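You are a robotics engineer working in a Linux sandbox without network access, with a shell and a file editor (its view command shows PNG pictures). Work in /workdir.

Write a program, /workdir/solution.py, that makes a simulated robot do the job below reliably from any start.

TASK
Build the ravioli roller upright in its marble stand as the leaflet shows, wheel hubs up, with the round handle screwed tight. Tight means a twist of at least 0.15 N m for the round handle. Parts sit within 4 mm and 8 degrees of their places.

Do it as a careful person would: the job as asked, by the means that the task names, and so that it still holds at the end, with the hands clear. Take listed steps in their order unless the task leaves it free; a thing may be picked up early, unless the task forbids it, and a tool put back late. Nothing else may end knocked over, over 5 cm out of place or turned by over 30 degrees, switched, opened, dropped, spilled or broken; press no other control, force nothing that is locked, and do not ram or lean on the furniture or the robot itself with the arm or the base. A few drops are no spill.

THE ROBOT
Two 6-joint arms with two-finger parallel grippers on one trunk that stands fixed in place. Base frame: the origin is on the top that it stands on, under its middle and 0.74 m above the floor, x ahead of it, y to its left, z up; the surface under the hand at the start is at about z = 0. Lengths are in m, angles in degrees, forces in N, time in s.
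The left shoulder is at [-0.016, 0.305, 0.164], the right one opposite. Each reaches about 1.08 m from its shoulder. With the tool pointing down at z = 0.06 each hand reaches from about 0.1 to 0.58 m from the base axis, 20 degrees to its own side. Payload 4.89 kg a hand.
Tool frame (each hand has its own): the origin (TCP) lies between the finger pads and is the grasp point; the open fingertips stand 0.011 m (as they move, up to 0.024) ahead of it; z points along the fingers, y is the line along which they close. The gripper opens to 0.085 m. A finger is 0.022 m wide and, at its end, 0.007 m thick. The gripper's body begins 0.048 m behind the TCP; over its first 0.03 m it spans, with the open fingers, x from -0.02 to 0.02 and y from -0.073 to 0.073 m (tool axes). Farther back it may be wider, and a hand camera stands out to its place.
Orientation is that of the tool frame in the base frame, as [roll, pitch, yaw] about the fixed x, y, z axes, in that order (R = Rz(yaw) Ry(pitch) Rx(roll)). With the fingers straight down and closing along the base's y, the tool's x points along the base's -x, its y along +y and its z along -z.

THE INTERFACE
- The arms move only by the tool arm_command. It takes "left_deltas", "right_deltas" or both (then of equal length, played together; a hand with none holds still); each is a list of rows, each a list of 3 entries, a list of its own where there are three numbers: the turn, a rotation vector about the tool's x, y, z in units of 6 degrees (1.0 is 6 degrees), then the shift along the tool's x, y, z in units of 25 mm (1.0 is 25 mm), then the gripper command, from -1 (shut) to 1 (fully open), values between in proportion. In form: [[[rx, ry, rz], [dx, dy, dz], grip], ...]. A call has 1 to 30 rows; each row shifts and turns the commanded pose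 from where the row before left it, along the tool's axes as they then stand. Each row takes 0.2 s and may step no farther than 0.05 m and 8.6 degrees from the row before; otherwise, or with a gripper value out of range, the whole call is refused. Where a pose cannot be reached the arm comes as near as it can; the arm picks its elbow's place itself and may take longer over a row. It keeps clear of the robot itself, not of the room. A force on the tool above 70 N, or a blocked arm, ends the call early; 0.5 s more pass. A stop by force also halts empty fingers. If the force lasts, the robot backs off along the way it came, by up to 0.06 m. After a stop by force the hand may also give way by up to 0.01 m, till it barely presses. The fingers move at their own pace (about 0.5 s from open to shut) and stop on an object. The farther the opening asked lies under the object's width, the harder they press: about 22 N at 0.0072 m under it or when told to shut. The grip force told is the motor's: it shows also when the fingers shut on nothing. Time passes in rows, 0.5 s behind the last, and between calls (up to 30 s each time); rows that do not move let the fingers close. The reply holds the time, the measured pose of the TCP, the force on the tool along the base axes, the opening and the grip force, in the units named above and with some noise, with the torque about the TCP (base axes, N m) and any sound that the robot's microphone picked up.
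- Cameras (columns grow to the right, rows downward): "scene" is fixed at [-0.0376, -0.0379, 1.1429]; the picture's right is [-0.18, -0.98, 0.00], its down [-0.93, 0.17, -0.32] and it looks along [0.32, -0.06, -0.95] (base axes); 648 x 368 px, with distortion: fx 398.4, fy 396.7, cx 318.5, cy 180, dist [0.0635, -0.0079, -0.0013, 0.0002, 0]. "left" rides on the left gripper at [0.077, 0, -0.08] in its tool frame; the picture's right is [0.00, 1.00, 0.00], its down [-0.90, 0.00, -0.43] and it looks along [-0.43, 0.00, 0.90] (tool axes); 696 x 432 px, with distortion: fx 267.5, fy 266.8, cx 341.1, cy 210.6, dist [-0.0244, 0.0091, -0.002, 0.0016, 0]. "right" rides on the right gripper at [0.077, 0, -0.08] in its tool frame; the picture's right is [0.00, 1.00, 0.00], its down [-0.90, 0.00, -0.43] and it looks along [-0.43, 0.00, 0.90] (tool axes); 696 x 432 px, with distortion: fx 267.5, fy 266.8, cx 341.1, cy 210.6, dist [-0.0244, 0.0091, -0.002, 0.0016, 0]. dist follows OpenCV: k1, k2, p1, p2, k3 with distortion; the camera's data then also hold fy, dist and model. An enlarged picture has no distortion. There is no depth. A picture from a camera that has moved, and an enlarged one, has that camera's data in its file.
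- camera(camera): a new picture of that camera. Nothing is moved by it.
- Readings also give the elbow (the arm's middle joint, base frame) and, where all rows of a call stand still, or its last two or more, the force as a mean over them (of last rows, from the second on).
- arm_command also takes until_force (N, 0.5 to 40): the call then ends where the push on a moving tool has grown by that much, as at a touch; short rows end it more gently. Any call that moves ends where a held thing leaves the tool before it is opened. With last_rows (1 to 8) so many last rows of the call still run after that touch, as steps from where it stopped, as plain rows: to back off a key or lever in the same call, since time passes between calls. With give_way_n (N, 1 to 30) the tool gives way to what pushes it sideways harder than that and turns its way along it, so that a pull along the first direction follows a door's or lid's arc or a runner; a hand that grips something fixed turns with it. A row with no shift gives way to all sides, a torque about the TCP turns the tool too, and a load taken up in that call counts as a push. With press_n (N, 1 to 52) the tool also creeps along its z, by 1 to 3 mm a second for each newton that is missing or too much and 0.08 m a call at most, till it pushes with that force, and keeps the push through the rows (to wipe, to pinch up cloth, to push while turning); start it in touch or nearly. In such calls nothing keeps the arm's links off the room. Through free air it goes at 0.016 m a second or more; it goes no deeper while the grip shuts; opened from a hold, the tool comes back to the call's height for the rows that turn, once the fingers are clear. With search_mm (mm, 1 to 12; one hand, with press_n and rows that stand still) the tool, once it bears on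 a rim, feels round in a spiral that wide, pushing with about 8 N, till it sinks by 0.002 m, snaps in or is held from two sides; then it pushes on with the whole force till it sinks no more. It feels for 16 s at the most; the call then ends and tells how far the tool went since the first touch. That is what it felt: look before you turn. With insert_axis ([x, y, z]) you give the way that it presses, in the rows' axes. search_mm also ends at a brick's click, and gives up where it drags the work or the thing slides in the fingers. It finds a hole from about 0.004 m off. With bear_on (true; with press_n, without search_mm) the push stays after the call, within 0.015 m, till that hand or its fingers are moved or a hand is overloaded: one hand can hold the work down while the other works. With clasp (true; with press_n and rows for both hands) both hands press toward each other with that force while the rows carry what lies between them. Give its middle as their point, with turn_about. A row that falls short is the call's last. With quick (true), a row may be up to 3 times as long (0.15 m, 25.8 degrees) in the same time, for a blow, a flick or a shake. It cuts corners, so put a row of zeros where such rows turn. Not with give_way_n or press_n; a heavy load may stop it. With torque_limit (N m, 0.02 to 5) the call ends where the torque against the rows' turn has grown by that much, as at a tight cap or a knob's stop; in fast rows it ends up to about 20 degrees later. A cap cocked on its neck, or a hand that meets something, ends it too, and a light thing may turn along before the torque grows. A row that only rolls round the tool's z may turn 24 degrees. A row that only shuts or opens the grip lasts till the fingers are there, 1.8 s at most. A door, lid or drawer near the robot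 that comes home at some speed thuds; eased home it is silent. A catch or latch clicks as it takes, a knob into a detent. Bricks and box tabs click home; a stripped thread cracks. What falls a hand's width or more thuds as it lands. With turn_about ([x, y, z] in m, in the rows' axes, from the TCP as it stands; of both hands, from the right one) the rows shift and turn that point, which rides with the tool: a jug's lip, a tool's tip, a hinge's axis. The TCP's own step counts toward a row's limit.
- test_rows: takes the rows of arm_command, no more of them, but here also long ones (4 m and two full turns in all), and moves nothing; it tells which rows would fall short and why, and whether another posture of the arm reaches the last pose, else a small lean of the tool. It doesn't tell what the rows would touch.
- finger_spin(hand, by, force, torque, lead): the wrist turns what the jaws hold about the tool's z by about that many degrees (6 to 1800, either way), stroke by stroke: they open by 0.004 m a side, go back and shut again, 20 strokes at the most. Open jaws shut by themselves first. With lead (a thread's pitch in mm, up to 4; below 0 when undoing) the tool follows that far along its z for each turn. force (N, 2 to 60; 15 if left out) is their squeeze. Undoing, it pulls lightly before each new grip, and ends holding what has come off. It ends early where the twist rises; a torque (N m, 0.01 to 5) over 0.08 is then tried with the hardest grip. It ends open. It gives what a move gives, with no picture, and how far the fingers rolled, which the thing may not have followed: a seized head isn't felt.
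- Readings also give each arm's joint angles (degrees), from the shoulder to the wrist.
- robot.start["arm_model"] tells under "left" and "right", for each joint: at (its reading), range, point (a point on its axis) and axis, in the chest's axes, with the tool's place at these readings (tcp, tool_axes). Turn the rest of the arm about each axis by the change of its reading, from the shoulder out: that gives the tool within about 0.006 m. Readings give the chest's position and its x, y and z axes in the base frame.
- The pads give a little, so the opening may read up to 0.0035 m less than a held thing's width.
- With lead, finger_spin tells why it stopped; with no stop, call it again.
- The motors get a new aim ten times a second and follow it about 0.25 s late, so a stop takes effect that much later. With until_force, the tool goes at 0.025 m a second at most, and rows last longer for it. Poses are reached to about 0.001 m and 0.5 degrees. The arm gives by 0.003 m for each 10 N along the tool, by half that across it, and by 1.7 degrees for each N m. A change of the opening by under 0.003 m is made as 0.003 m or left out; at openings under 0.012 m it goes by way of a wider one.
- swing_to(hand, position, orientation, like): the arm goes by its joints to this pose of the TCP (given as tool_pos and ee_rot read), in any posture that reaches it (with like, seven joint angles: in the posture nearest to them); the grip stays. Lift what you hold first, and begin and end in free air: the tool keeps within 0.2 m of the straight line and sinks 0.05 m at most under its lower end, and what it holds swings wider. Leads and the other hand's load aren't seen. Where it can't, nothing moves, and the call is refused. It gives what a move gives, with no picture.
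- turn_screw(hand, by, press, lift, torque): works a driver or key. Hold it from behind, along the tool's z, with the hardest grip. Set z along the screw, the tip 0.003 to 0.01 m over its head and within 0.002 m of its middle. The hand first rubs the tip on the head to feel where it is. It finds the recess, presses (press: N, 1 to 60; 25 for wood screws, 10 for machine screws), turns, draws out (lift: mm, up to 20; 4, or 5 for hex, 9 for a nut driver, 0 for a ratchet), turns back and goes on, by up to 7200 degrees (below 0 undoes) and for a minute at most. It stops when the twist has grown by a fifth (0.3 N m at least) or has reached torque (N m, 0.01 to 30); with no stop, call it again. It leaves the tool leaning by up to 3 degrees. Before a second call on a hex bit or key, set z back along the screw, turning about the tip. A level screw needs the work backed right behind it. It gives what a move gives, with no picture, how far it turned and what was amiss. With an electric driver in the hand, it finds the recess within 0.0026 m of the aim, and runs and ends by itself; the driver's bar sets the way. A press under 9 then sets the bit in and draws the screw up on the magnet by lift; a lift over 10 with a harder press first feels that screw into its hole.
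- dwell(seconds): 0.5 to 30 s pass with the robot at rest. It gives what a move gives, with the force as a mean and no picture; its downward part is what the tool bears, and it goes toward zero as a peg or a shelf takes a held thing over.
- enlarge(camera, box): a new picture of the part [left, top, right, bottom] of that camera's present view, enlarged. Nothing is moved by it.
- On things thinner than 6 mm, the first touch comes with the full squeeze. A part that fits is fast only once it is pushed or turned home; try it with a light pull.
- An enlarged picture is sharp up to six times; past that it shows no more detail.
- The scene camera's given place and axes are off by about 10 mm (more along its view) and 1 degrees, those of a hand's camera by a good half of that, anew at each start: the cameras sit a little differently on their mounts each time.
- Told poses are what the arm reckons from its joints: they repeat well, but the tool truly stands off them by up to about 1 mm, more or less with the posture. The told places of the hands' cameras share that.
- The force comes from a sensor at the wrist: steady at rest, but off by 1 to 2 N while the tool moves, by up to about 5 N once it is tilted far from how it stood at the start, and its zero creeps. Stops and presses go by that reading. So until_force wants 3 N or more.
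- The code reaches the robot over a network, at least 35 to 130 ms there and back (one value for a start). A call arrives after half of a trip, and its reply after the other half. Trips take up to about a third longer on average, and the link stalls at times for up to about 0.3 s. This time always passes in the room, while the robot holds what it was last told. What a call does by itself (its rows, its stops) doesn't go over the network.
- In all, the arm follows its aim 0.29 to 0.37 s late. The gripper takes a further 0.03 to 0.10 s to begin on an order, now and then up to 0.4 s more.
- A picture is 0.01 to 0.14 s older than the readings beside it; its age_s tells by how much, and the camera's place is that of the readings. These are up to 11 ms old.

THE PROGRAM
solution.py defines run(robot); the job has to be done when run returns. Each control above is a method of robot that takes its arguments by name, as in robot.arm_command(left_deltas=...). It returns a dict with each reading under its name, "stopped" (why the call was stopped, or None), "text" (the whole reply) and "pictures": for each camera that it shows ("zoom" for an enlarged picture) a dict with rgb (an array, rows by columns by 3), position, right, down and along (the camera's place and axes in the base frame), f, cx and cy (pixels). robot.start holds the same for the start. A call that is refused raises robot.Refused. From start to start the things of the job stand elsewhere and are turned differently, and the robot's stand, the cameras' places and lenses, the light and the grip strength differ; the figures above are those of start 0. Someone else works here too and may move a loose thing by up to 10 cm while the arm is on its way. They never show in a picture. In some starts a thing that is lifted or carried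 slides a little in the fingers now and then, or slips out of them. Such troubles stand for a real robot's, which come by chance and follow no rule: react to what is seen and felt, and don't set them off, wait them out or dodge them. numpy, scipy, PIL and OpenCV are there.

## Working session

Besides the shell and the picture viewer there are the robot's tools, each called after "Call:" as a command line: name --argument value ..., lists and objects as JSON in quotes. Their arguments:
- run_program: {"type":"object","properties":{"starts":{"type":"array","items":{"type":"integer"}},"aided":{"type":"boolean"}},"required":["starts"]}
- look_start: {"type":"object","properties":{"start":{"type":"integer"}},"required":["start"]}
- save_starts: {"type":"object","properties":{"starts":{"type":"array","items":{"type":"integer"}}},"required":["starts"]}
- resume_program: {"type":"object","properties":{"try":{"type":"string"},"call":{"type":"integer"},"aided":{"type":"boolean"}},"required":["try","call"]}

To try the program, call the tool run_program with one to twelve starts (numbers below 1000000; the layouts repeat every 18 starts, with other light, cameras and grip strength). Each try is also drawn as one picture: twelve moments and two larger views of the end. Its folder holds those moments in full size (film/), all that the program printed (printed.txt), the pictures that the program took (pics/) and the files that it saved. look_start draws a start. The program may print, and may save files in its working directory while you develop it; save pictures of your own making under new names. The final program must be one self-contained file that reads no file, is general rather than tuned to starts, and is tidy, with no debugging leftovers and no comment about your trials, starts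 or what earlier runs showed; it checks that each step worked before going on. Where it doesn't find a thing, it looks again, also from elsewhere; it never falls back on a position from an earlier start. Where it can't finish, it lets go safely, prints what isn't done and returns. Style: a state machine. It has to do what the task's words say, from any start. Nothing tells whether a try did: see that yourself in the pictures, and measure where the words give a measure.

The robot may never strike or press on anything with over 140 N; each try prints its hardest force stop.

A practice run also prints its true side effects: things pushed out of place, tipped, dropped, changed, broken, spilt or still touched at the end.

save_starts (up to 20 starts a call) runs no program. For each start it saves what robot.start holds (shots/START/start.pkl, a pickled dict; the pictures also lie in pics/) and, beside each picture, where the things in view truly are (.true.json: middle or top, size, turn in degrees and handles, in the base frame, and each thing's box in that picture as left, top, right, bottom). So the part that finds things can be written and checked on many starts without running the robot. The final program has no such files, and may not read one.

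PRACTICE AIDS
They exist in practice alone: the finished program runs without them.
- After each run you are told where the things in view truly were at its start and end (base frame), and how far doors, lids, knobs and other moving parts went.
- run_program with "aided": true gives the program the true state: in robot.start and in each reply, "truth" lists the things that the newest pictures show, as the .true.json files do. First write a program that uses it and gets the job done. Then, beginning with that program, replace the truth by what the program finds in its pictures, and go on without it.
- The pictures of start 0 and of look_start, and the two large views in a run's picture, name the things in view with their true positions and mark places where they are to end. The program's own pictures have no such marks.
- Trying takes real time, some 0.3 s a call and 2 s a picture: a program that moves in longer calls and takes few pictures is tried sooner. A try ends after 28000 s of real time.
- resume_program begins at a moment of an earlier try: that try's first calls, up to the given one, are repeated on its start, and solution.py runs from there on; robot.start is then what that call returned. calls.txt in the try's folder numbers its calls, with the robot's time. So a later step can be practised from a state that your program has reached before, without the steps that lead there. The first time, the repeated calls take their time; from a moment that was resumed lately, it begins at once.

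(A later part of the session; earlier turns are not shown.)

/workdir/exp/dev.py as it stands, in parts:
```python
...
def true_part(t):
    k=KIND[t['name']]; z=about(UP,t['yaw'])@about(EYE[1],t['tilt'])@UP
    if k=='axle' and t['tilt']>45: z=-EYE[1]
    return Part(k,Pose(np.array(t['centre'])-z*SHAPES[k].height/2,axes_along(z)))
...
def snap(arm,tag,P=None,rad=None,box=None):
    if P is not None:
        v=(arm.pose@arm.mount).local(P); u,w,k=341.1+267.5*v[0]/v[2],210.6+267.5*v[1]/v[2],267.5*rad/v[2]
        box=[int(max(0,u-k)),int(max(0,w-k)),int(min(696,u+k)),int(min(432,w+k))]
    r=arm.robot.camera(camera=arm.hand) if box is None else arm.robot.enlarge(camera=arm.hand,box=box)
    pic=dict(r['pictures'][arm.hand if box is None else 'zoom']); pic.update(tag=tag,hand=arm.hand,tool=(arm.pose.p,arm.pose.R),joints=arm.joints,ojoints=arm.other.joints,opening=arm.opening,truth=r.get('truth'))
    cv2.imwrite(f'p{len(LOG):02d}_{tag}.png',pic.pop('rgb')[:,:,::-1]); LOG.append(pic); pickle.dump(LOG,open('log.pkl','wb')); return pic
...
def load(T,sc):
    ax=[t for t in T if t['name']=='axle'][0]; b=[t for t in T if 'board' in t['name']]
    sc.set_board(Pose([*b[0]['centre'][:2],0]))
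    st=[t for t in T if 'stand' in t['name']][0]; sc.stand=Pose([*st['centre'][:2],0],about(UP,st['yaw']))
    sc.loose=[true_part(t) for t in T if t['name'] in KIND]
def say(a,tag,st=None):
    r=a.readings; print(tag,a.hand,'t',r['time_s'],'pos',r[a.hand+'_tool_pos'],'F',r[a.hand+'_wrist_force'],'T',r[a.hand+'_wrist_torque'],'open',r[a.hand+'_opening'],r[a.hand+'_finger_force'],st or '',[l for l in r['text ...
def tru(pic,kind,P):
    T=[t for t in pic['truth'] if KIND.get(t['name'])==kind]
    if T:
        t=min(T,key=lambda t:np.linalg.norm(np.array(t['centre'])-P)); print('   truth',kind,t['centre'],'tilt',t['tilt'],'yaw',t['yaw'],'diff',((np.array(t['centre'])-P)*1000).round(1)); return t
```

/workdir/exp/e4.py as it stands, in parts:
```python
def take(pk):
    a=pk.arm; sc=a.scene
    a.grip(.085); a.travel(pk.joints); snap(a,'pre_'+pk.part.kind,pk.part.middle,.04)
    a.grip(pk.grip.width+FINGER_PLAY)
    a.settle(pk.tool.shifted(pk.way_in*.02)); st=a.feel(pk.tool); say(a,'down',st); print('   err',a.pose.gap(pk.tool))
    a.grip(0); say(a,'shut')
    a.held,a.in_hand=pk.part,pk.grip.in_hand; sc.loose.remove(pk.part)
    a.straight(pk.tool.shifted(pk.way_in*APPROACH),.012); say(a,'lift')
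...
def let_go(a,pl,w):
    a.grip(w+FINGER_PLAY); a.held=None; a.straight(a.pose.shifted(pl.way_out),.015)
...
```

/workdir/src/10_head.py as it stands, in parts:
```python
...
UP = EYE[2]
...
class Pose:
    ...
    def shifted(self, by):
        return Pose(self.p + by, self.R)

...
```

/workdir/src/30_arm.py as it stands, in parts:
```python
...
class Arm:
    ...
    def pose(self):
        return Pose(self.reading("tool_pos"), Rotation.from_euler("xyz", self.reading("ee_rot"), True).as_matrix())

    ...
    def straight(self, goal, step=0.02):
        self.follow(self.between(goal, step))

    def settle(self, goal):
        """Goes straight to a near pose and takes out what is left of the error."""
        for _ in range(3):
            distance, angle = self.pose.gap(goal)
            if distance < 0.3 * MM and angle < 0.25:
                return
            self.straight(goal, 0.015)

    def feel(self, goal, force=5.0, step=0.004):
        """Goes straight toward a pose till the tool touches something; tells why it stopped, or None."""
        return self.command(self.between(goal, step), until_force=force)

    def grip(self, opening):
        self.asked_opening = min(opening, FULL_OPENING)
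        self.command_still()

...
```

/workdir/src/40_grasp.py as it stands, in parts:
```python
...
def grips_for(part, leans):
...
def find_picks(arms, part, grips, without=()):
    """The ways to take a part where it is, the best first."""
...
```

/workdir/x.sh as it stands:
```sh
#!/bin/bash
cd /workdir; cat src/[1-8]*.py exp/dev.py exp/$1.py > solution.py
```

```bash
cd /workdir && cat src/30_arm.py src/40_grasp.py exp/dev.py exp/e4.py
```

```text
# ---------------------------------------------------------------- moving an arm

ROW_SHIFT, ROW_TURN, MOST_ROWS = 0.025, 6.0, 30
PARKED = np.array([80.0, -42.0, 102.0, 60.0, 90.0, 60.0])


class Arm:
    """One arm with its hand, its camera and what it holds."""

    def __init__(self, robot, hand, scene, readings):
        self.robot, self.hand, self.scene, self.readings = robot, hand, scene, readings
        self.other = None
        self.mount = CAMERA_MOUNT
        self.asked_opening = FULL_OPENING
        self.held = None            # the part in the fingers
        self.in_hand = None         # its pose in the tool frame
        self.rng = np.random.default_rng(0)

    def reading(self, name):
        return np.array(self.readings[f"{self.hand}_{name}"], float)

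    @property
    def pose(self):
        return Pose(self.reading("tool_pos"), Rotation.from_euler("xyz", self.reading("ee_rot"), True).as_matrix())

    @property
    def joints(self):
        return self.reading("joint angles")[[0, 1, 3, 4, 5, 6]]

    @property
    def opening(self):
        return float(self.reading("opening"))

    def call(self, control, **arguments):
        reply = getattr(self.robot, control)(**arguments)
        self.readings.update(reply)
        return reply

    def spheres(self):
        spheres = hand_spheres(self.opening)
        if self.held is None:
            return spheres
        load = self.held.spheres()
        load[:, :3] = self.in_hand.apply(load[:, :3])
        return np.vstack([spheres, load])

    def obstacles(self, without=(), other_parked=True):
        joints = PARKED if other_parked else self.other.joints
        return self.scene.solids(without) + arm_solids(self.other.hand, joints, FULL_OPENING)

    def rows(self, poses):
        """Rows for arm_command that lead through the poses."""
        rows, at = [], self.pose
        grip = float(np.clip(2 * self.asked_opening / FULL_OPENING - 1, -1, 1))
        for goal in poses:
            distance, angle = at.gap(goal)
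            count, start = int(max(distance / 0.049, angle / 8.4)) + 1, at
            for k in range(count):
                after = start.toward(goal, (k + 1) / count)
                step = at.inverse() @ after
                rows.append([(np.degrees(turn_of(step.R)) / ROW_TURN).tolist(), (step.p / ROW_SHIFT).tolist(), grip])
                at = after
        return rows

    def command(self, poses, **options):
        """Runs one call; tells why it ended early, or None."""
        return self.call("arm_command", **{f"{self.hand}_deltas": self.rows(poses)}, **options)["stopped"]

    def follow(self, poses):
        count = -(-len(poses) // (MOST_ROWS - 3))
        for chunk in np.array_split(np.arange(len(poses)), count):
            stopped = self.command([poses[k] for k in chunk])
            distance, angle = self.pose.gap(poses[chunk[-1]])
            if stopped or distance > 0.008 or angle > 4:
                raise Setback(f"the {self.hand} arm did not get where it was sent ({stopped})")

    def between(self, goal, step):
        start = self.pose
        distance, angle = start.gap(goal)
        count = min(int(max(distance / step, angle / 6)) + 1, MOST_ROWS - 2)
        return [start.toward(goal, (k + 1) / count) for k in range(count)]

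    def straight(self, goal, step=0.02):
        self.follow(self.between(goal, step))

    def settle(self, goal):
        """Goes straight to a near pose and takes out what is left of the error."""
        for _ in range(3):
            distance, angle = self.pose.gap(goal)
            if distance < 0.3 * MM and angle < 0.25:
                return
            self.straight(goal, 0.015)

    def feel(self, goal, force=5.0, step=0.004):
        """Goes straight toward a pose till the tool touches something; tells why it stopped, or None."""
        return self.command(self.between(goal, step), until_force=force)

    def grip(self, opening):
        self.asked_opening = min(opening, FULL_OPENING)
        self.command_still()

    def command_still(self, count=1, **options):
        grip = float(np.clip(2 * self.asked_opening / FULL_OPENING - 1, -1, 1))
        return self.call("arm_command", **{f"{self.hand}_deltas": [[[0, 0, 0], [0, 0, 0], grip]] * count}, **options)

    def travel(self, joints):
        """Goes to a posture by a free path, after the other arm has made room."""
        self.other.park()
        self.run_path(joints, self.obstacles())

    def park(self):
        if joint_distance(self.joints, PARKED) > 3:
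            self.run_path(PARKED, self.obstacles(other_parked=False))

    def run_path(self, goal, solids):
        path = plan_path(self.hand, self.joints, goal, self.spheres(), solids, self.rng)
        if path is None:
            raise Setback(f"no free path for the {self.hand} arm")
        pace = 0.03 if self.held else 0.042
        for a, b in zip(path, path[1:]):
            dense = np.linspace(a, b, 60)
            p, R, _ = forward(self.hand, dense)
            turns = np.degrees(np.linalg.norm(turn_of(R[:-1].transpose(0, 2, 1) @ R[1:]), axis=1))
            effort = np.maximum.reduce([np.linalg.norm(np.diff(p, axis=0), axis=1) / pace, turns / 7.5,
                                        np.abs(np.diff(dense, axis=0)).max(1) / 9])
            effort = np.concatenate([[0], np.cumsum(effort)])
            marks = np.interp(np.linspace(0, effort[-1], int(effort[-1]) + 2)[1:], effort, np.linspace(0, 1, 60))
            self.follow([tool_pose(self.hand, a + (b - a) * t) for t in marks])


# ---------------------------------------------------------------- choosing grips

Grip = namedtuple("Grip", "lean in_hand width")     # in_hand: the part's pose in the tool frame
Pick = namedtuple("Pick", "arm part grip tool way_in joints cost")
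Place = namedtuple("Place", "target way_in way_out joints cost")

THREADING_LEAN = 53.0
FINGER_PLAY = 0.012
APPROACH = 0.06
AZIMUTHS = np.arange(0, 360, 15)


def make_grip(lean, x, back, height, width):
    """The part's axis, at that height, crosses the pads at x and so far back from their tips."""
    R = tool_axes(0, lean).T
    return Grip(lean, Pose(np.array([x, 0, fingertip(width) - back]) - height * R[:, 2], R), width)


def standing_grip(kind, lean):
    """From above: the more the hand leans, the nearer to their low corner the pads take the part."""
    corner = {"wheel": 0.005, "short": 0.0028, "long": 0.006, "handle": 0.040}[kind]
    x = -0.0095 * np.clip(lean / 45, -1, 1)
    return make_grip(lean, x, 0, corner + (0.011 - abs(x)) * abs(np.sin(np.radians(lean))), SHAPES[kind].width)


def lying_grip(lean, height, width, depth):
    """Across a lying part, with the fingertips reaching that deep under its axis."""
    slant = np.radians(lean - 90)
    return make_grip(lean, 0, (depth - 0.011 * abs(np.sin(slant))) / np.cos(slant), height, width)


def is_lying(part):
    return abs(part.pose.z[2]) < 0.6


def grips_for(part, leans):
    if part.kind == "axle":
        return [lying_grip(lean, height, width, 0.008) for height, width in ((0.057, 0.022), (0.095, 0.008))
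                for lean in leans]
    if is_lying(part) and part.kind != "wheel":
        height = 0.040 if part.kind == "handle" else part.shape.height / 2
        return [lying_grip(lean, height, part.shape.width, 0.0095) for lean in leans]
    return [standing_grip(part.kind, lean) for lean in leans]


def like_poses(part):
    """All the poses in which the part would lie just as it does."""
    poses = [part.pose]
    if part.kind in ("long", "short"):
        poses.append(part.pose @ Pose([0, 0, part.shape.height], about(EYE[0], 180)))
    if is_lying(part):
        spins = (0,) if part.kind == "axle" else (0, -12, 12, -25, 25)
        return [Pose(pose.p, axes_along(pose.z)).spun(180 + spin) for pose in poses for spin in spins]
    upright = max(poses, key=lambda pose: pose.z[2])
    return [upright.spun(azimuth) for azimuth in AZIMUTHS]


def posture_cost(joints):
    """Prefers postures that are far from the joints' limits."""
    spare = np.minimum(joints - JOINT_LOW, JOINT_HIGH - joints)
    return (np.clip(1 - spare / 35, 0, 1) ** 2).sum(-1) + np.abs(joints[..., 5]) / 400


def check_strokes(hand, strokes, spheres, solids):
    """For lists of tool poses of equal length: their joints and each list's least room."""
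    joints = inverse(hand, [pose for stroke in strokes for pose in stroke]).reshape(len(strokes), -1, 6)
    whole = np.nan_to_num(np.abs(np.diff(joints, axis=1)), nan=360).max((1, 2)) < 45
    room = np.full(len(strokes), -1.0)
    if whole.any():
        room[whole] = clearance(hand, joints[whole].reshape(-1, 6), spheres, solids).reshape(whole.sum(), -1).min(1)
    return joints, room


def find_picks(arms, part, grips, without=()):
    """The ways to take a part where it is, the best first."""
    picks = []
    for arm, (rank, grip) in itertools.product(arms, enumerate(grips)):
        solids = arm.obstacles(without=(part, *without))
        tools = [pose @ grip.in_hand.inverse() for pose in like_poses(part)]
        options = [(tool, way) for tool in tools for way in (UP, unit(0.4 * UP - tool.z))]
        strokes = [[tool.shifted(way * APPROACH * t) for t in (0, 0.15, 0.4, 0.7, 1)] for tool, way in options]
        joints, room = check_strokes(arm.hand, strokes, hand_spheres(grip.width + FINGER_PLAY), solids)
        for k in np.nonzero(room > 0.5 * MM)[0]:
            tool, way = options[k]
            above = solids + part.solids()
            if clearance(arm.hand, joints[k, -1], hand_spheres(FULL_OPENING), above)[0] < 0.003:
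                continue
            others = [solid for solid in solids if solid not in arm.scene.floors]
            spare = clearance(arm.hand, joints[k, 0], hand_spheres(grip.width + FINGER_PLAY), others)[0]
            cost = (posture_cost(joints[k, 0]) + 3 * max(1 - spare / 0.015, 0) ** 2 + 0.5 * rank
                    + 4 * abs(tool.R[2, 1]) + (1 - way[2]) + np.linalg.norm(tool.p - arm_base(arm.hand)))
            picks.append(Pick(arm, part, grip, tool, way, joints[k, -1], cost))
    return sorted(picks, key=lambda pick: pick.cost)


def find_places(arm, part, grip, targets, rise, near=None, without=()):
    """The ways to bring a part straight down to one of these poses and to get clear, the best first."""
    solids = arm.obstacles(without=(part, *without))
    tools = [target @ grip.in_hand.inverse() for target in targets]
    ways = [unit(0.3 * UP - tool.z) for tool in tools]
    strokes = [[tool.shifted(UP * rise * t) for t in (1, 0.75, 0.5, 0.25, 0)]
               + [tool.shifted(way * APPROACH * t) for t in (0.5, 1)] for tool, way in zip(tools, ways)]
    joints, room = check_strokes(arm.hand, strokes, hand_spheres(grip.width + FINGER_PLAY), solids)
    others = [solid for solid in solids if solid not in arm.scene.floors]
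    places = []
    for k in np.nonzero(room > 0.5 * MM)[0]:
        spare = clearance(arm.hand, joints[k, [0, 4, 6]], hand_spheres(grip.width + FINGER_PLAY), others).min()
        cost = posture_cost(joints[k]).max() + 3 * max(1 - spare / 0.02, 0) ** 2
        if near is not None:
            cost += joint_distance(joints[k, 0], near) / 100
        places.append(Place(targets[k], UP * rise, ways[k] * APPROACH, joints[k, 0], cost))
    return sorted(places, key=lambda place: place.cost)




# ======== development helpers
import pickle, time
KIND={s.name:k for k,s in SHAPES.items()}
def true_part(t):
    k=KIND[t['name']]; z=about(UP,t['yaw'])@about(EYE[1],t['tilt'])@UP
    if k=='axle' and t['tilt']>45: z=-EYE[1]
    return Part(k,Pose(np.array(t['centre'])-z*SHAPES[k].height/2,axes_along(z)))
def make(robot):
    sc=Scene(); rd=dict(robot.start); A={h:Arm(robot,h,sc,rd) for h in HANDS}
    A['left'].other,A['right'].other=A['right'],A['left']
    return sc,A
LOG=[]
def snap(arm,tag,P=None,rad=None,box=None):
    if P is not None:
        v=(arm.pose@arm.mount).local(P); u,w,k=341.1+267.5*v[0]/v[2],210.6+267.5*v[1]/v[2],267.5*rad/v[2]
        box=[int(max(0,u-k)),int(max(0,w-k)),int(min(696,u+k)),int(min(432,w+k))]
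    r=arm.robot.camera(camera=arm.hand) if box is None else arm.robot.enlarge(camera=arm.hand,box=box)
    pic=dict(r['pictures'][arm.hand if box is None else 'zoom']); pic.update(tag=tag,hand=arm.hand,tool=(arm.pose.p,arm.pose.R),joints=arm.joints,ojoints=arm.other.joints,opening=arm.opening,truth=r.get('truth'))
    cv2.imwrite(f'p{len(LOG):02d}_{tag}.png',pic.pop('rgb')[:,:,::-1]); LOG.append(pic); pickle.dump(LOG,open('log.pkl','wb')); return pic
def looking(P,az,dist,lean=25.5):
    R=tool_axes(az,lean); return Pose(np.array(P)-R@CAMERA_MOUNT.z*dist-R@CAMERA_MOUNT.p,R)
def begin(A):
    for a in A.values():
        p=a.pose; a.straight(Pose([p.p[0],p.p[1],.40],p.R),.04); a.straight(Pose([min(p.p[0],.48),p.p[1],.40],p.R),.04)

def load(T,sc):
    ax=[t for t in T if t['name']=='axle'][0]; b=[t for t in T if 'board' in t['name']]
    sc.set_board(Pose([*b[0]['centre'][:2],0]))
    st=[t for t in T if 'stand' in t['name']][0]; sc.stand=Pose([*st['centre'][:2],0],about(UP,st['yaw']))
    sc.loose=[true_part(t) for t in T if t['name'] in KIND]
def say(a,tag,st=None):
    r=a.readings; print(tag,a.hand,'t',r['time_s'],'pos',r[a.hand+'_tool_pos'],'F',r[a.hand+'_wrist_force'],'T',r[a.hand+'_wrist_torque'],'open',r[a.hand+'_opening'],r[a.hand+'_finger_force'],st or '',[l for l in r['text'].split('\n') if 'sound' in l or 'heard' in l or 'micro' in l])
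def tru(pic,kind,P):
    T=[t for t in pic['truth'] if KIND.get(t['name'])==kind]
    if T:
        t=min(T,key=lambda t:np.linalg.norm(np.array(t['centre'])-P)); print('   truth',kind,t['centre'],'tilt',t['tilt'],'yaw',t['yaw'],'diff',((np.array(t['centre'])-P)*1000).round(1)); return t
def take(pk):
    a=pk.arm; sc=a.scene
    a.grip(.085); a.travel(pk.joints); snap(a,'pre_'+pk.part.kind,pk.part.middle,.04)
    a.grip(pk.grip.width+FINGER_PLAY)
    a.settle(pk.tool.shifted(pk.way_in*.02)); st=a.feel(pk.tool); say(a,'down',st); print('   err',a.pose.gap(pk.tool))
    a.grip(0); say(a,'shut')
    a.held,a.in_hand=pk.part,pk.grip.in_hand; sc.loose.remove(pk.part)
    a.straight(pk.tool.shifted(pk.way_in*APPROACH),.012); say(a,'lift')
def mid(a): return (a.pose@a.in_hand).apply([0,0,a.held.shape.height/2])
def let_go(a,pl,w):
    a.grip(w+FINGER_PLAY); a.held=None; a.straight(a.pose.shifted(pl.way_out),.015)
def run(robot):
    sc,A=make(robot); begin(A); arms=list(A.values())
    a=A['left']; a.travel(inverse('left',[looking([.22,-.1,0],180,.5)])[0]); T=snap(a,'survey')['truth']; load(T,sc); print(len(sc.loose))
    ax=[p for p in sc.loose if p.kind=='axle'][0]
    pk=find_picks(arms,ax,grips_for(ax,(62,72,82)))[0]; a=pk.arm; take(pk)
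    seat=sc.stand.shifted(UP*(STAND_TOP-SOCKET_DEPTH))
    pl=find_places(a,ax,pk.grip,[seat.spun(z) for z in (0,90,180,270)],.06)[0]
    a.travel(pl.joints); tru(snap(a,'axle_held'),'axle',mid(a)); snap(a,'axle_held',ax.pose.p*0+(a.pose@a.in_hand).apply([0,0,.04]),.03)
    tool=pl.target@a.in_hand.inverse(); a.settle(tool.shifted(UP*.034)); st=a.feel(tool.shifted(-UP*.008),6); say(a,'axle in',st); print('foot',(a.pose@a.in_hand).p)
    let_go(a,pl,pk.grip.width); ax.pose=seat; sc.built.append(ax); tru(snap(a,'axle_in'),'axle',seat.apply([0,0,.12]))
    z=seat.p[2]+.07; tip=seat.apply([0,0,.24])
    for kind in LEAFLET[1:-1]:
        pk=min((pk for p in sc.loose if p.kind==kind and not is_lying(p) for pk in find_picks(arms,p,grips_for(p,(53,)))[:1]),key=lambda k:k.cost,default=None)
        if pk is None: print('no',kind); break
        a=pk.arm; take(pk); part=pk.part
        base=Pose([*tip[:2],z])
        pl=find_places(a,part,pk.grip,[base.spun(s) for s in AZIMUTHS],tip[2]+.025-z,near=pk.joints,without=[ax])[0]
        a.travel(pl.joints); tru(snap(a,'held_'+kind,mid(a),.032),kind,mid(a))
        tool=pl.target@a.in_hand.inverse(); h=tool.shifted(pl.way_in); cam=(h@a.mount).p
        a.settle(h.shifted((tip-cam)*[1,1,0]*1.2)); snap(a,'tip',tip,.015)
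        a.settle(tool.shifted(UP*(tip[2]+.004-z))); st=a.feel(tool.shifted(-UP*.005),5,.007); say(a,'thread',st); print('foot',(a.pose@a.in_hand).p,'want',z)
        foot=(a.pose@a.in_hand).p
        if foot[2]>z+.02: snap(a,'stuck'); return
        let_go(a,pl,pk.grip.width); part.pose=base; sc.built.append(part); tru(snap(a,'on_'+kind),kind,part.middle); z+=part.shape.height
    part=[p for p in sc.loose if p.kind=='handle'][0]
    pk=find_picks(arms,part,grips_for(part,(0,)))[0]; a=pk.arm; take(pk)
    base=Pose(tip); pl=find_places(a,part,pk.grip,[base.spun(s) for s in AZIMUTHS],.025,without=[ax])[0]
    a.travel(pl.joints); tru(snap(a,'held_handle',mid(a),.04),'handle',mid(a))
    tool=pl.target@a.in_hand.inverse(); a.settle(tool.shifted(UP*.004)); st=a.feel(tool.shifted(-UP*.01),4,.002); say(a,'handle',st); print('foot',(a.pose@a.in_hand).p)
    for k in range(4):
        r=a.call('finger_spin',hand=a.hand,by=1440,force=25,torque=.25,lead=1.25); print(r['text']); tru(snap(a,'spin'),'handle',mid(a))
        if r['stopped']: break
    a.asked_opening=.04; let_go(a,pl,.04); snap(a,'end')
```

```bash
cd /workdir && ls shots/13 shots/13/pics && python3 - <<'E'
import json,glob
for s in range(18):
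    T={}
    for f in glob.glob(f'shots/{s}/**/*.true.json',recursive=True):
        d=json.load(open(f)); d=d if isinstance(d,list) else d.get('things',d)
        for t in d: T[(t['name'],tuple(t['centre']))]=t
    L=sorted(T.values(),key=lambda t:t['name'])
    print(s,len(L),'; '.join(f"{t['name'][:6]}{t['centre']}t{t.get('tilt')}" for t in L if 'handle' in t['name'] or 'stand' in t['name'] or (t.get('tilt',0)>5 and 'axle' not in t['name'] and any(k in t['name'] for k in('wheel','spacer')))))
print(json.dumps(L[0]))
E
```

```text
shots/13:
pics
start.pkl

shots/13/pics:
000_left.json
000_left.png
000_left.true.json
000_right.json
000_right.png
000_right.true.json
000_scene.json
000_scene.png
000_scene.true.json
0 15 long s[0.12, -0.242, 0.012]t90; marble[0.245, -0.1, 0.032]t0
1 15 fluted[0.201, 0.192, 0.017]t24; marble[0.295, 0.05, 0.032]t0; round [0.36, -0.205, 0.047]t0; short [0.514, -0.098, 0.012]t90
2 15 fluted[0.15, -0.168, 0.015]t19; fluted[0.16, 0.238, 0.017]t22; marble[0.27, 0.021, 0.032]t0; round [0.25, -0.242, 0.025]t90
3 15 fluted[0.152, 0.215, 0.018]t26; marble[0.245, 0.0, 0.032]t0; round [0.225, -0.225, 0.025]t90
4 15 marble[0.327, 0.023, 0.032]t0; round [0.356, -0.189, 0.025]t90
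5 14 fluted[0.188, 0.355, 0.014]t16; marble[0.295, 0.1, 0.032]t0; round [0.239, -0.125, 0.025]t90
6 15 long s[0.179, -0.293, 0.012]t90; marble[0.295, -0.1, 0.032]t0; round [0.317, -0.351, 0.025]t90
7 15 fluted[0.154, 0.246, 0.016]t21; marble[0.252, -0.008, 0.032]t0; round [0.219, -0.257, 0.025]t90
8 16 marble[0.295, 0.05, 0.032]t0; round [0.404, -0.199, 0.025]t90
9 16 long s[0.176, -0.267, 0.012]t90; marble[0.295, -0.1, 0.032]t0; round [0.36, -0.355, 0.047]t0
10 16 marble[0.302, -0.005, 0.032]t0; round [0.267, -0.302, 0.025]t90
11 14 marble[0.195, 0.05, 0.032]t0; round [0.074, -0.183, 0.013]t90; short [0.425, -0.077, 0.012]t90
12 14 marble[0.195, 0.0, 0.032]t0; round [0.083, -0.207, 0.019]t74; short [0.081, -0.123, 0.012]t90
13 14 marble[0.245, -0.1, 0.032]t0; round [0.31, -0.355, 0.047]t0
14 15 fluted[0.101, 0.206, 0.018]t25; marble[0.195, -0.05, 0.032]t0
15 15 marble[0.245, 0.0, 0.032]t0; round [0.167, -0.214, 0.025]t90
16 16 marble[0.316, 0.057, 0.032]t0; round [0.338, -0.233, 0.025]t90; short [0.181, -0.062, 0.012]t90
17 13 marble[0.195, -0.05, 0.032]t0; round [0.29, -0.304, 0.025]t90
{"name": "axle", "centre": [0.35, -0.17, 0.023], "size": [0.022, 0.022, 0.24], "yaw": 83.0, "tilt": 90, "foot_top_z": [0.012, 0.034]}
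```

```bash
cd /workdir && python3 - <<'E'
s=open('exp/e4.py').read()
old=s[s.index("        a.settle(tool.shifted(UP*(tip[2]+.004-z)))"):s.index("        let_go(a,pl,pk.grip.width); part.pose=base")]
new='''        a.settle(tool.shifted(UP*(tip[2]+.004-z))); 
        for k in range(8):
            st=a.feel(tool.shifted(-UP*.004),6,.007); foot=(a.pose@a.in_hand).p; say(a,'thread',st); print('   foot',foot.round(4),'want',round(z,4))
            if foot[2]<z+.003: break
            if k>0 or foot[2]<tip[2]-.003:
                a.straight(Pose([*tool.p[:2],a.pose.p[2]-.003],tool.R),.001); say(a,'   push')
        if foot[2]>z+.02: snap(a,'stuck'); return
'''
open('exp/e6.py','w').write(s.replace(old,new))
E
./x.sh e6
```

```text
(no output)
```

Call:
run_program --starts '[13]' --aided true

```text
start 13: the program crashed; ended at 238 s after 150 calls; force stops 0; side effects: none; picture: runs/010_start13/film.png
truly, at the start (base frame, m): marble stand middle [0.245, -0.1, 0.032], turned -90.0 degrees; axle middle [0.4, -0.22, 0.023], turned 83.0 degrees; fluted wheel middle [0.205, 0.025, 0.019], turned -90.0 degrees; fluted wheel middle [0.188, 0.154, 0.019], turned 133.0 degrees; fluted wheel middle [0.281, 0.068, 0.019], turned -56.0 degrees; short spacer middle [0.362, -0.271, 0.02], turned -88.0 degrees; fluted wheel middle [0.374, 0.131, 0.019], turned -65.0 degrees; long spacer middle [0.344, -0.116, 0.027], turned 81.0 degrees; fluted wheel middle [0.375, 0.018, 0.019], turned 168.0 degrees; round handle middle [0.31, -0.355, 0.047], turned -90.0 degrees; ravioli roller leaflet middle [0.58, 0.15, 0.133], turned -90.0 degrees; green t-shirt middle [0.583, -0.241, 0.032], its own corners (two of the hem, then the upper outer ends) [[0.504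, -0.245, 0.001], [0.576, -0.237, 0.001], [0.632, -0.339, 0.001], [0.528, -0.164, 0.001]], the middle of its top edge [0.667, -0.263, 0.005], 21% lying open; ravioli roller board middle [0.305, -0.1, 0.012], turned -90.0 degrees; red tea towel middle [0.41, -0.623, 0.02], its own corners [[0.519, -0.547, 0.001], [0.466, -0.646, 0.001], [0.463, -0.658, 0.013], [0.323, -0.585, 0.006]], 22% lying open
truly, at the end (base frame, m): marble stand middle [0.245, -0.1, 0.032], turned -90.0 degrees; axle middle [0.245, -0.1, 0.144], turned 179.0 degrees; fluted wheel middle [0.205, 0.025, 0.019], turned -90.0 degrees; long spacer middle [0.244, -0.101, 0.124], turned -23.0 degrees; fluted wheel middle [0.245, -0.1, 0.103], turned 177.0 degrees; short spacer middle [0.245, -0.1, 0.16], turned 155.0 degrees; fluted wheel middle [0.244, -0.101, 0.146], turned -47.0 degrees; short spacer middle [0.362, -0.271, 0.02], turned -87.0 degrees; fluted wheel middle [0.375, 0.132, 0.019], turned -78.0 degrees; long spacer middle [0.344, -0.116, 0.027], turned 81.0 degrees; fluted wheel middle [0.375, 0.018, 0.019], turned 168.0 degrees; round handle middle [0.31, -0.355, 0.047], turned -90.0 degrees; ravioli roller leaflet middle [0.58, 0.15, 0.133], turned -90.0 degrees; ravioli roller board middle [0.305, -0.1, 0.012], turned -90.0 degrees; green t-shirt middle [0.583, -0.241, 0.032], its own corners (two of the hem, then the upper outer ends) [[0.504, -0.245, 0.001], [0.576, -0.237, 0.001], [0.632, -0.339, 0.001], [0.528, -0.164, 0.001]], the middle of its top edge [0.667, -0.263, 0.005], 21% lying open
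.6  []
thread left t 172.8 pos [0.2579, -0.0965, 0.1677] F [-0.6, -0.2, 0.2] T [0.07, 0.13, -0.02] open 0.0187 34.6 stopped in row 17 (left hand): the force on the tool changed by as much as was asked; the commanded pose now lies on the row's line, as far along as the tool got []
   foot [ 0.2449 -0.0999  0.1396] want 0.137
   truth wheel [0.244, -0.101, 0.146] tilt 0 yaw -47.0 diff [-1.  -1.   2.5]
down right t 193.9 pos [0.23, -0.2498, 0.0385] F [2.8, 0.4, 2.0] T [-0.05, 0.04, 0.08] open 0.0371 0.0  []
   err (np.float64(0.0007227634965387877), np.float64(0.3521002160031612))
shut right t 195.1 pos [0.23, -0.2498, 0.0385] F [2.9, 0.4, 2.2] T [-0.04, 0.02, 0.09] open 0.0248 34.5  []
lift right t 196.9 pos [0.2294, -0.2506, 0.0981] F [3.5, 0.9, 1.4] T [-0.07, 0.17, 0.11] open 0.0248 34.8  []
   truth short [0.245, -0.101, 0.296] tilt 0 yaw 155.0 diff [ 0.5 -0.6 -1.2]
thread right t 214.7 pos [0.2561, -0.1062, 0.1784] F [3.1, 0.9, 3.6] T [-0.26, 0.06, 0.27] open 0.0248 34.9 stopped in row 18 (right hand): the force on the tool changed by as much as was asked; the commanded pose now lies on the row's line, as far along as the tool got []
   foot [ 0.2448 -0.0996  0.1525] want 0.15
   truth short [0.245, -0.1, 0.16] tilt 0 yaw 155.0 diff [0. 0. 2.]
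down left t 234.8 pos [0.381, 0.1191, 0.041] F [-0.9, 0.1, -0.8] T [0.05, -0.03, -0.12] open 0.0317 0.0  []
   err (np.float64(0.0005723363831194837), np.float64(0.11839250063173413))
shut left t 236.0 pos [0.3811, 0.1191, 0.0411] F [-0.7, 0.7, 0.2] T [0.0, -0.07, -0.1] open 0.0202 34.8  []
Traceback (most recent call last):
  File "solution.py", line 732, in run
    a=pk.arm; take(pk); part=pk.part
              ~~~~^^^^
  File "solution.py", line 714, in take
    a.straight(pk.tool.shifted(pk.way_in*APPROACH),.012); say(a,'lift')
    ~~~~~~~~~~^^^^^^^^^^^^^^^^^^^^^^^^^^^^^^^^^^^^^^^^^^
  File "solution.py", line 508, in straight
    self.follow(self.between(goal, step))
    ~~~~~~~~~~~^^^^^^^^^^^^^^^^^^^^^^^^^^
  File "solution.py", line 499, in follow
    raise Setback(f"the {self.hand} arm did not get where it was sent ({stopped})")
<run_path>.Setback: the left arm did not get where it was sent (stopped in row 5 (left hand): the held thing left the tool; the commanded pose is now the measured one)
```

```bash
cd /workdir && cut -c1-190 runs/010_start13/printed.txt | head -60; ls runs/010_start13
```

```text
11
down right t 26.0 pos [0.3995, -0.1668, 0.0409] F [1.1, 0.1, 1.1] T [-0.1, 0.14, 0.08] open 0.0338 0.0  []
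   err (np.float64(0.0005923520118895344), np.float64(0.39858645177534485))
shut right t 27.2 pos [0.3995, -0.1669, 0.0412] F [1.0, 0.4, 1.8] T [-0.13, 0.13, 0.09] open 0.022 34.9  []
lift right t 29.0 pos [0.4, -0.1667, 0.1015] F [1.0, 0.5, -0.2] T [-0.15, 0.13, 0.06] open 0.022 35.4  []
   truth axle [0.246, -0.1, 0.204] tilt 0 yaw 179.0 diff [ 0.8 -0.5 -0.1]
axle in right t 40.7 pos [0.2626, -0.1002, 0.0912] F [3.6, 1.1, 3.9] T [-0.08, 0.0, 0.16] open 0.022 35.1 stopped in row 11 (right hand): the force on the tool changed by as much as was aske
foot [ 0.24452579 -0.09998356  0.02449645]
   truth axle [0.245, -0.1, 0.144] tilt 0 yaw 180.0 diff [0. 0. 0.]
down left t 58.8 pos [0.1997, 0.1471, 0.041] F [-0.9, 0.1, -0.2] T [0.05, -0.01, -0.04] open 0.0317 0.0  []
   err (np.float64(0.0004256979882309112), np.float64(0.4000000000000002))
shut left t 59.9 pos [0.1996, 0.1471, 0.0411] F [-1.4, -0.1, 0.2] T [0.1, -0.01, -0.06] open 0.0187 34.5  []
lift left t 61.7 pos [0.1996, 0.1474, 0.1004] F [-1.7, -0.3, -1.3] T [0.09, -0.06, -0.16] open 0.0187 35.2  []
   truth wheel [0.245, -0.101, 0.295] tilt 1 yaw 178.0 diff [-0.5 -1.1 -0.9]
thread left t 82.1 pos [0.2586, -0.0963, 0.125] F [-0.7, 0.2, 0.7] T [0.02, 0.06, 0.01] open 0.0187 34.4 stopped in row 26 (left hand): the force on the tool changed by as much as was asked;
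   foot [ 0.2457 -0.0997  0.0968] want 0.094
   truth wheel [0.245, -0.1, 0.103] tilt 0 yaw 177.0 diff [0.  0.  2.5]
down left t 102.5 pos [0.1183, -0.0711, 0.0287] F [0.1, 1.9, -0.4] T [-0.24, 0.0, -0.12] open 0.0371 0.0  []
   err (np.float64(0.000473874447818243), np.float64(0.3973494353834285))
shut left t 103.7 pos [0.1183, -0.0711, 0.0286] F [-0.1, 1.9, -0.5] T [-0.23, 0.0, -0.14] open 0.023 34.9  []
lift left t 105.8 pos [0.1186, -0.0714, 0.0884] F [0.0, 0.9, -0.2] T [-0.17, 0.02, -0.09] open 0.023 34.9  []
   truth long [0.246, -0.1, 0.304] tilt 0 yaw -20.0 diff [ 0.9 -0.1  1.2]
thread left t 119.8 pos [0.236, -0.1101, 0.2918] F [0.4, 2.0, -0.8] T [-0.22, 0.02, -0.17] open 0.023 34.3 stopped in row 3 (left hand): the force on the tool changed by as much as was asked
   foot [ 0.2453 -0.1008  0.2627] want 0.107
thread left t 121.5 pos [0.236, -0.1094, 0.2762] F [0.7, 1.1, 1.0] T [-0.16, 0.08, -0.06] open 0.023 34.6 stopped in row 4 (left hand): the force on the tool changed by as much as was asked;
   foot [ 0.2453 -0.1     0.2472] want 0.107
   push left t 123.1 pos [0.2351, -0.1101, 0.276] F [0.3, 1.3, 8.3] T [-0.06, -0.03, -0.07] open 0.023 34.8  []
thread left t 124.2 pos [0.235, -0.1097, 0.2757] F [0.2, 1.6, -0.4] T [-0.22, 0.03, -0.14] open 0.023 35.0 stopped in row 2 (left hand): the force on the tool changed by as much as was asked
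   foot [ 0.2443 -0.1004  0.2466] want 0.107
   push left t 125.8 pos [0.236, -0.1097, 0.2733] F [0.4, 1.1, -0.4] T [-0.17, 0.04, -0.08] open 0.023 34.9  []
thread left t 132.4 pos [0.2354, -0.1098, 0.1355] F [1.5, 1.5, 1.6] T [-0.14, 0.08, -0.02] open 0.023 34.5 stopped in row 21 (left hand): the force on the tool changed by as much as was aske
   foot [ 0.2447 -0.1005  0.1065] want 0.107
   truth long [0.244, -0.101, 0.124] tilt 0 yaw -22.0 diff [-1. -1.  2.]
down left t 149.5 pos [0.2942, 0.0684, 0.0409] F [-1.4, -0.2, -0.3] T [0.06, 0.0, -0.03] open 0.0324 0.0  []
   err (np.float64(0.0004928383247158617), np.float64(0.14142134726244096))
shut left t 150.7 pos [0.2943, 0.0685, 0.0411] F [-1.9, 0.2, 0.9] T [0.13, -0.01, -0.03] open 0.0187 35.0  []
lift left t 152.4 pos [0.2946, 0.0676, 0.1003] F [-0.9, -0.5, -1.7] T [0.09, 0.11, -0.08] open 0.0187 35.0  []
   truth wheel [0.245, -0.101, 0.296] tilt 1 yaw -47.0 diff [-0.7 -0.9 -0.1]
thread left t 165.9 pos [0.2581, -0.0966, 0.2763] F [-0.6, -0.1, -1.3] T [0.07, 0.12, -0.01] open 0.0187 34.8 stopped in row 5 (left hand): the force on the tool changed by as much as was as
   foot [ 0.2452 -0.1001  0.2481] want 0.137
   push left t 167.5 pos [0.258, -0.0961, 0.2738] F [-0.7, -0.2, -1.5] T [0.07, 0.1, -0.01] open 0.0187 34.6  []
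thread left t 172.8 pos [0.2579, -0.0965, 0.1677] F [-0.6, -0.2, 0.2] T [0.07, 0.13, -0.02] open 0.0187 34.6 stopped in row 17 (left hand): the force on the tool changed by as much as was as
   foot [ 0.2449 -0.0999  0.1396] want 0.137
   truth wheel [0.244, -0.101, 0.146] tilt 0 yaw -47.0 diff [-1.  -1.   2.5]
down right t 193.9 pos [0.23, -0.2498, 0.0385] F [2.8, 0.4, 2.0] T [-0.05, 0.04, 0.08] open 0.0371 0.0  []
   err (np.float64(0.0007227634965387877), np.float64(0.3521002160031612))
shut right t 195.1 pos [0.23, -0.2498, 0.0385] F [2.9, 0.4, 2.2] T [-0.04, 0.02, 0.09] open 0.0248 34.5  []
lift right t 196.9 pos [0.2294, -0.2506, 0.0981] F [3.5, 0.9, 1.4] T [-0.07, 0.17, 0.11] open 0.0248 34.8  []
   truth short [0.245, -0.101, 0.296] tilt 0 yaw 155.0 diff [ 0.5 -0.6 -1.2]
thread right t 214.7 pos [0.2561, -0.1062, 0.1784] F [3.1, 0.9, 3.6] T [-0.26, 0.06, 0.27] open 0.0248 34.9 stopped in row 18 (right hand): the force on the tool changed by as much as was as
   foot [ 0.2448 -0.0996  0.1525] want 0.15
   truth short [0.245, -0.1, 0.16] tilt 0 yaw 155.0 diff [0. 0. 2.]
down left t 234.8 pos [0.381, 0.1191, 0.041] F [-0.9, 0.1, -0.8] T [0.05, -0.03, -0.12] open 0.0317 0.0  []
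   err (np.float64(0.0005723363831194837), np.float64(0.11839250063173413))
shut left t 236.0 pos [0.3811, 0.1191, 0.0411] F [-0.7, 0.7, 0.2] T [0.0, -0.07, -0.1] open 0.0202 34.8  []
Traceback (most recent call last):
calls.txt
film
film.png
log.pkl
p00_survey.png
p01_pre_axle.png
p02_axle_held.png
p03_axle_held.png
p04_axle_in.png
p05_pre_wheel.png
p06_held_wheel.png
p07_tip.png
p08_on_wheel.png
p09_pre_long.png
p10_held_long.png
p11_tip.png
p12_on_long.png
p13_pre_wheel.png
p14_held_wheel.png
p15_tip.png
p16_on_wheel.png
p17_pre_short.png
p18_held_short.png
p19_tip.png
p20_on_short.png
p21_pre_wheel.png
pics
printed.txt
solution.py
```

View /workdir/runs/010_start13/film.png

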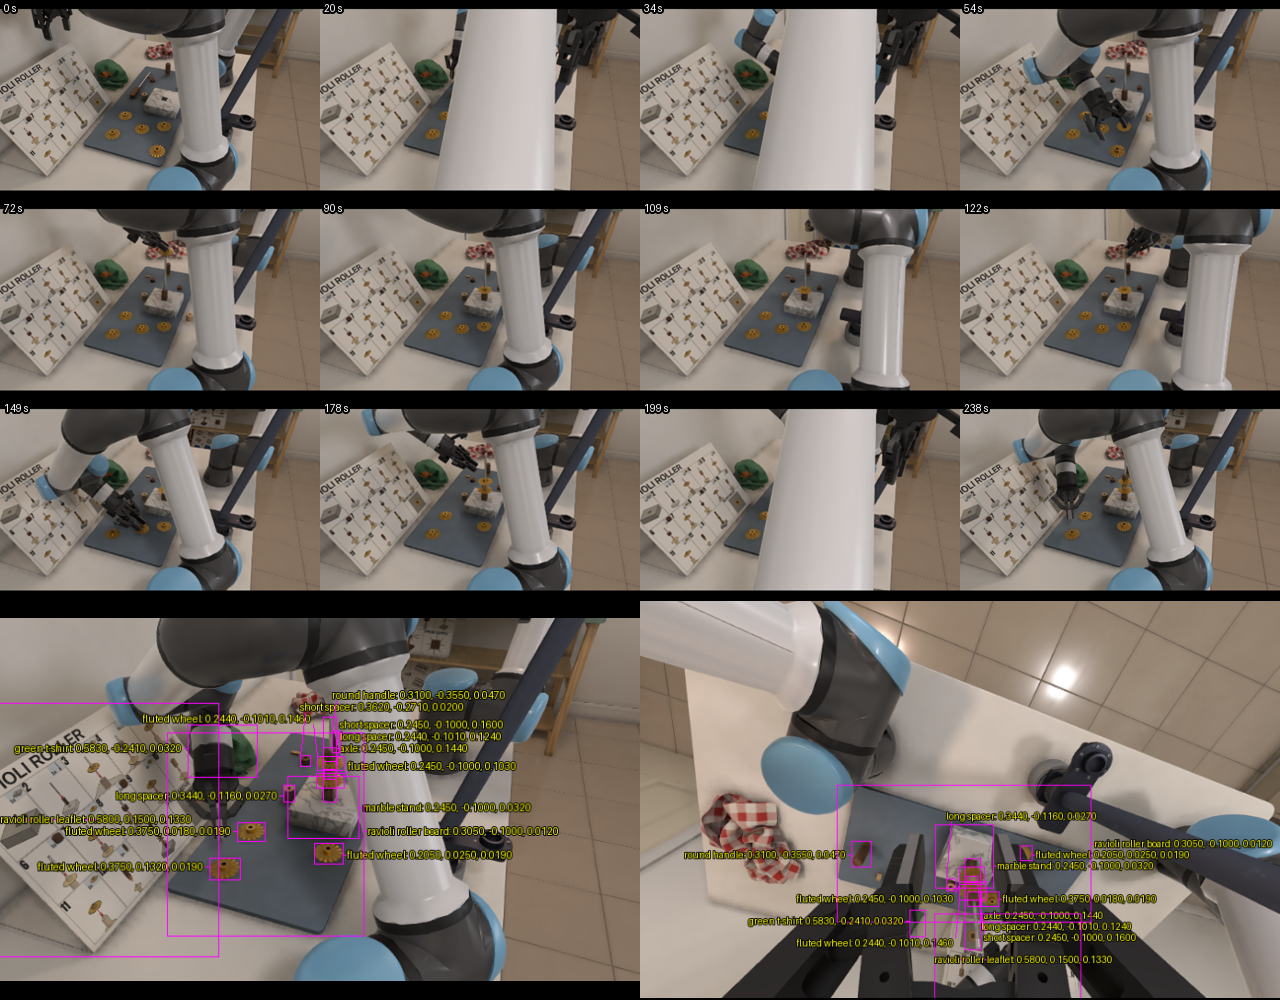

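```bash
cd /workdir && python3 - <<'E'
s=open('exp/e6.py').read()
s=s.replace('''        a=pk.arm; take(pk); part=pk.part
''','''        for k in range(4):
            try:
                a=pk.arm; take(pk); part=pk.part; break
            except Setback as e:
                print('SETBACK',e); say(a,'lost'); a.held=None; a.grip(.085); a.straight(pk.tool.shifted(UP*.08)); t=tru(snap(a,'lost'),kind,pk.part.middle); p=true_part(t); sc.loose.append(p); pk=find_picks(arms,p,grips_for(p,(53,)))[0]
''')
s=s.replace("z=seat.p[2]+.07;","z=seat.p[2]+.0725;")
open('exp/e6.py','w').write(s)
E
./x.sh e6
```

```text
(no output)
```

Call:
run_program --starts '[13]' --aided true

```text
start 13: the program ran to its end; ended at 556 s after 306 calls; force stops 0; side effects: none; picture: runs/011_start13/film.png
truly, at the start (base frame, m): marble stand middle [0.245, -0.1, 0.032], turned -90.0 degrees; axle middle [0.4, -0.22, 0.023], turned 83.0 degrees; fluted wheel middle [0.205, 0.025, 0.019], turned -90.0 degrees; fluted wheel middle [0.188, 0.154, 0.019], turned 133.0 degrees; fluted wheel middle [0.281, 0.068, 0.019], turned -56.0 degrees; short spacer middle [0.362, -0.271, 0.02], turned -88.0 degrees; fluted wheel middle [0.374, 0.131, 0.019], turned -65.0 degrees; long spacer middle [0.344, -0.116, 0.027], turned 81.0 degrees; fluted wheel middle [0.375, 0.018, 0.019], turned 168.0 degrees; round handle middle [0.31, -0.355, 0.047], turned -90.0 degrees; ravioli roller leaflet middle [0.58, 0.15, 0.133], turned -90.0 degrees; green t-shirt middle [0.583, -0.241, 0.032], its own corners (two of the hem, then the upper outer ends) [[0.504, -0.245, 0.001], [0.576, -0.237, 0.001], [0.632, -0.339, 0.001], [0.528, -0.164, 0.001]], the middle of its top edge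 [0.667, -0.263, 0.005], 21% lying open; ravioli roller board middle [0.305, -0.1, 0.012], turned -90.0 degrees; red tea towel middle [0.41, -0.623, 0.02], its own corners [[0.519, -0.547, 0.001], [0.466, -0.646, 0.001], [0.463, -0.658, 0.013], [0.323, -0.585, 0.006]], 22% lying open
truly, at the end (base frame, m): marble stand middle [0.245, -0.1, 0.032], turned -90.0 degrees; axle middle [0.246, -0.1, 0.144], turned -179.0 degrees; fluted wheel middle [0.246, -0.1, 0.203], turned -95.0 degrees; long spacer middle [0.246, -0.1, 0.124], turned -20.0 degrees; fluted wheel middle [0.245, -0.101, 0.102], turned 175.0 degrees; short spacer middle [0.246, -0.1, 0.16], turned 157.0 degrees; fluted wheel middle [0.245, -0.101, 0.145], turned -46.0 degrees; short spacer middle [0.246, -0.1, 0.189], turned -70.0 degrees; fluted wheel middle [0.246, -0.1, 0.174], turned -4.0 degrees; long spacer middle [0.246, -0.1, 0.225], turned 98.0 degrees; fluted wheel middle [0.246, -0.1, 0.246], turned -145.0 degrees; round handle middle [0.246, -0.1, 0.29], turned -85.0 degrees; ravioli roller board middle [0.305, -0.1, 0.012], turned -90.0 degrees
2715), np.float64(0.1414213472624338))
shut left t 430.0 pos [0.3101, -0.3557, 0.0757] F [0.9, -0.6, 0.7] T [0.13, 0.16, 0.03] open 0.0256 34.9  []
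lift left t 431.7 pos [0.3097, -0.3552, 0.1356] F [0.5, 0.1, -0.3] T [0.0, 0.1, -0.02] open 0.0256 34.9  []
   truth handle [0.245, -0.099, 0.324] tilt 0 yaw -90.0 diff [-0.3  0.6  0.5]
handle left t 440.3 pos [0.2448, -0.1001, 0.323] F [0.2, -0.3, -0.6] T [0.04, -0.01, 0.04] open 0.0256 34.9 stopped in row 6 (left hand): the force on the tool changed by as much as was asked; the commanded pose now lies on the row's line, as far along as the tool got []
foot [ 0.24487099 -0.10044386  0.25938436]
time_s: 506.0
left_tool_pos: [0.2456, -0.0984, 0.3193]
left_ee_rot: [179.7, -0.5, -29.5]
left_wrist_force: [0.5, -0.6, 0.1]
left_mean force: [0.49, -0.42, 0.12]
left_wrist_torque: [0.09, 0.09, 0.02]
left_opening: 0.0385
left_finger_force: 0.0
left_joint angles: [56.2, 5.5, 0.0, 88.4, 94.4, 90.0, -153.3]
left_elbow: [0.0771, 0.3821, 0.587]
right_tool_pos: [-0.0442, -0.2449, 0.4338]
right_ee_rot: [180.0, 0.1, -160.0]
right_wrist_force: [-0.1, -0.1, -0.6]
right_mean force: [-0.07, -0.09, -0.7]
right_wrist_torque: [0.02, -0.01, -0.01]
right_opening: 0.0371
right_finger_force: 0.0
right_joint angles: [79.7, -42.2, 0.0, 102.1, 59.9, 90.0, 59.7]
right_elbow: [0.0019, -0.7, 0.479]
chest position: [-0.0001, 0.0001, 0.164]
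chest axes: [[1.0, 0.0, 0.0], [0.0, 1.0, 0.0], [0.0, 0.0, 1.0]]
fingers rolled: 1050.0
strokes: 7
   truth handle [0.245, -0.1, 0.291] tilt 0 yaw -59.0 diff [-0.7 -1.3  0.3]
time_s: 552.7
left_tool_pos: [0.2455, -0.0988, 0.3178]
left_ee_rot: [-179.9, 0.7, 107.8]
left_wrist_force: [1.0, -0.1, -0.2]
left_mean force: [0.96, -0.29, -0.1]
left_wrist_torque: [0.02, 0.18, 0.01]
left_opening: 0.0385
left_finger_force: 0.1
left_joint angles: [56.1, 5.4, 0.0, 88.7, 94.8, 89.7, -16.1]
left_elbow: [0.0769, 0.383, 0.5868]
right_tool_pos: [-0.0442, -0.2449, 0.4338]
right_ee_rot: [180.0, 0.1, -160.0]
right_wrist_force: [-0.1, 0.0, -0.5]
right_mean force: [-0.08, -0.08, -0.48]
right_wrist_torque: [0.01, 0.0, -0.02]
right_opening: 0.0371
right_finger_force: 0.0
right_joint angles: [79.7, -42.2, 0.0, 102.1, 59.9, 90.0, 59.7]
right_elbow: [0.0019, -0.7, 0.479]
chest position: [-0.0001, 0.0001, 0.164]
chest axes: [[1.0, 0.0, 0.0], [0.0, 1.0, 0.0], [0.0, 0.0, 1.0]]
fingers rolled: 387.0
strokes: 5
stopped: the twist at the wrist rose to the torque asked for
   truth handle [0.246, -0.1, 0.29] tilt 0 yaw -85.0 diff [ 0.4 -0.9  0.8]
```

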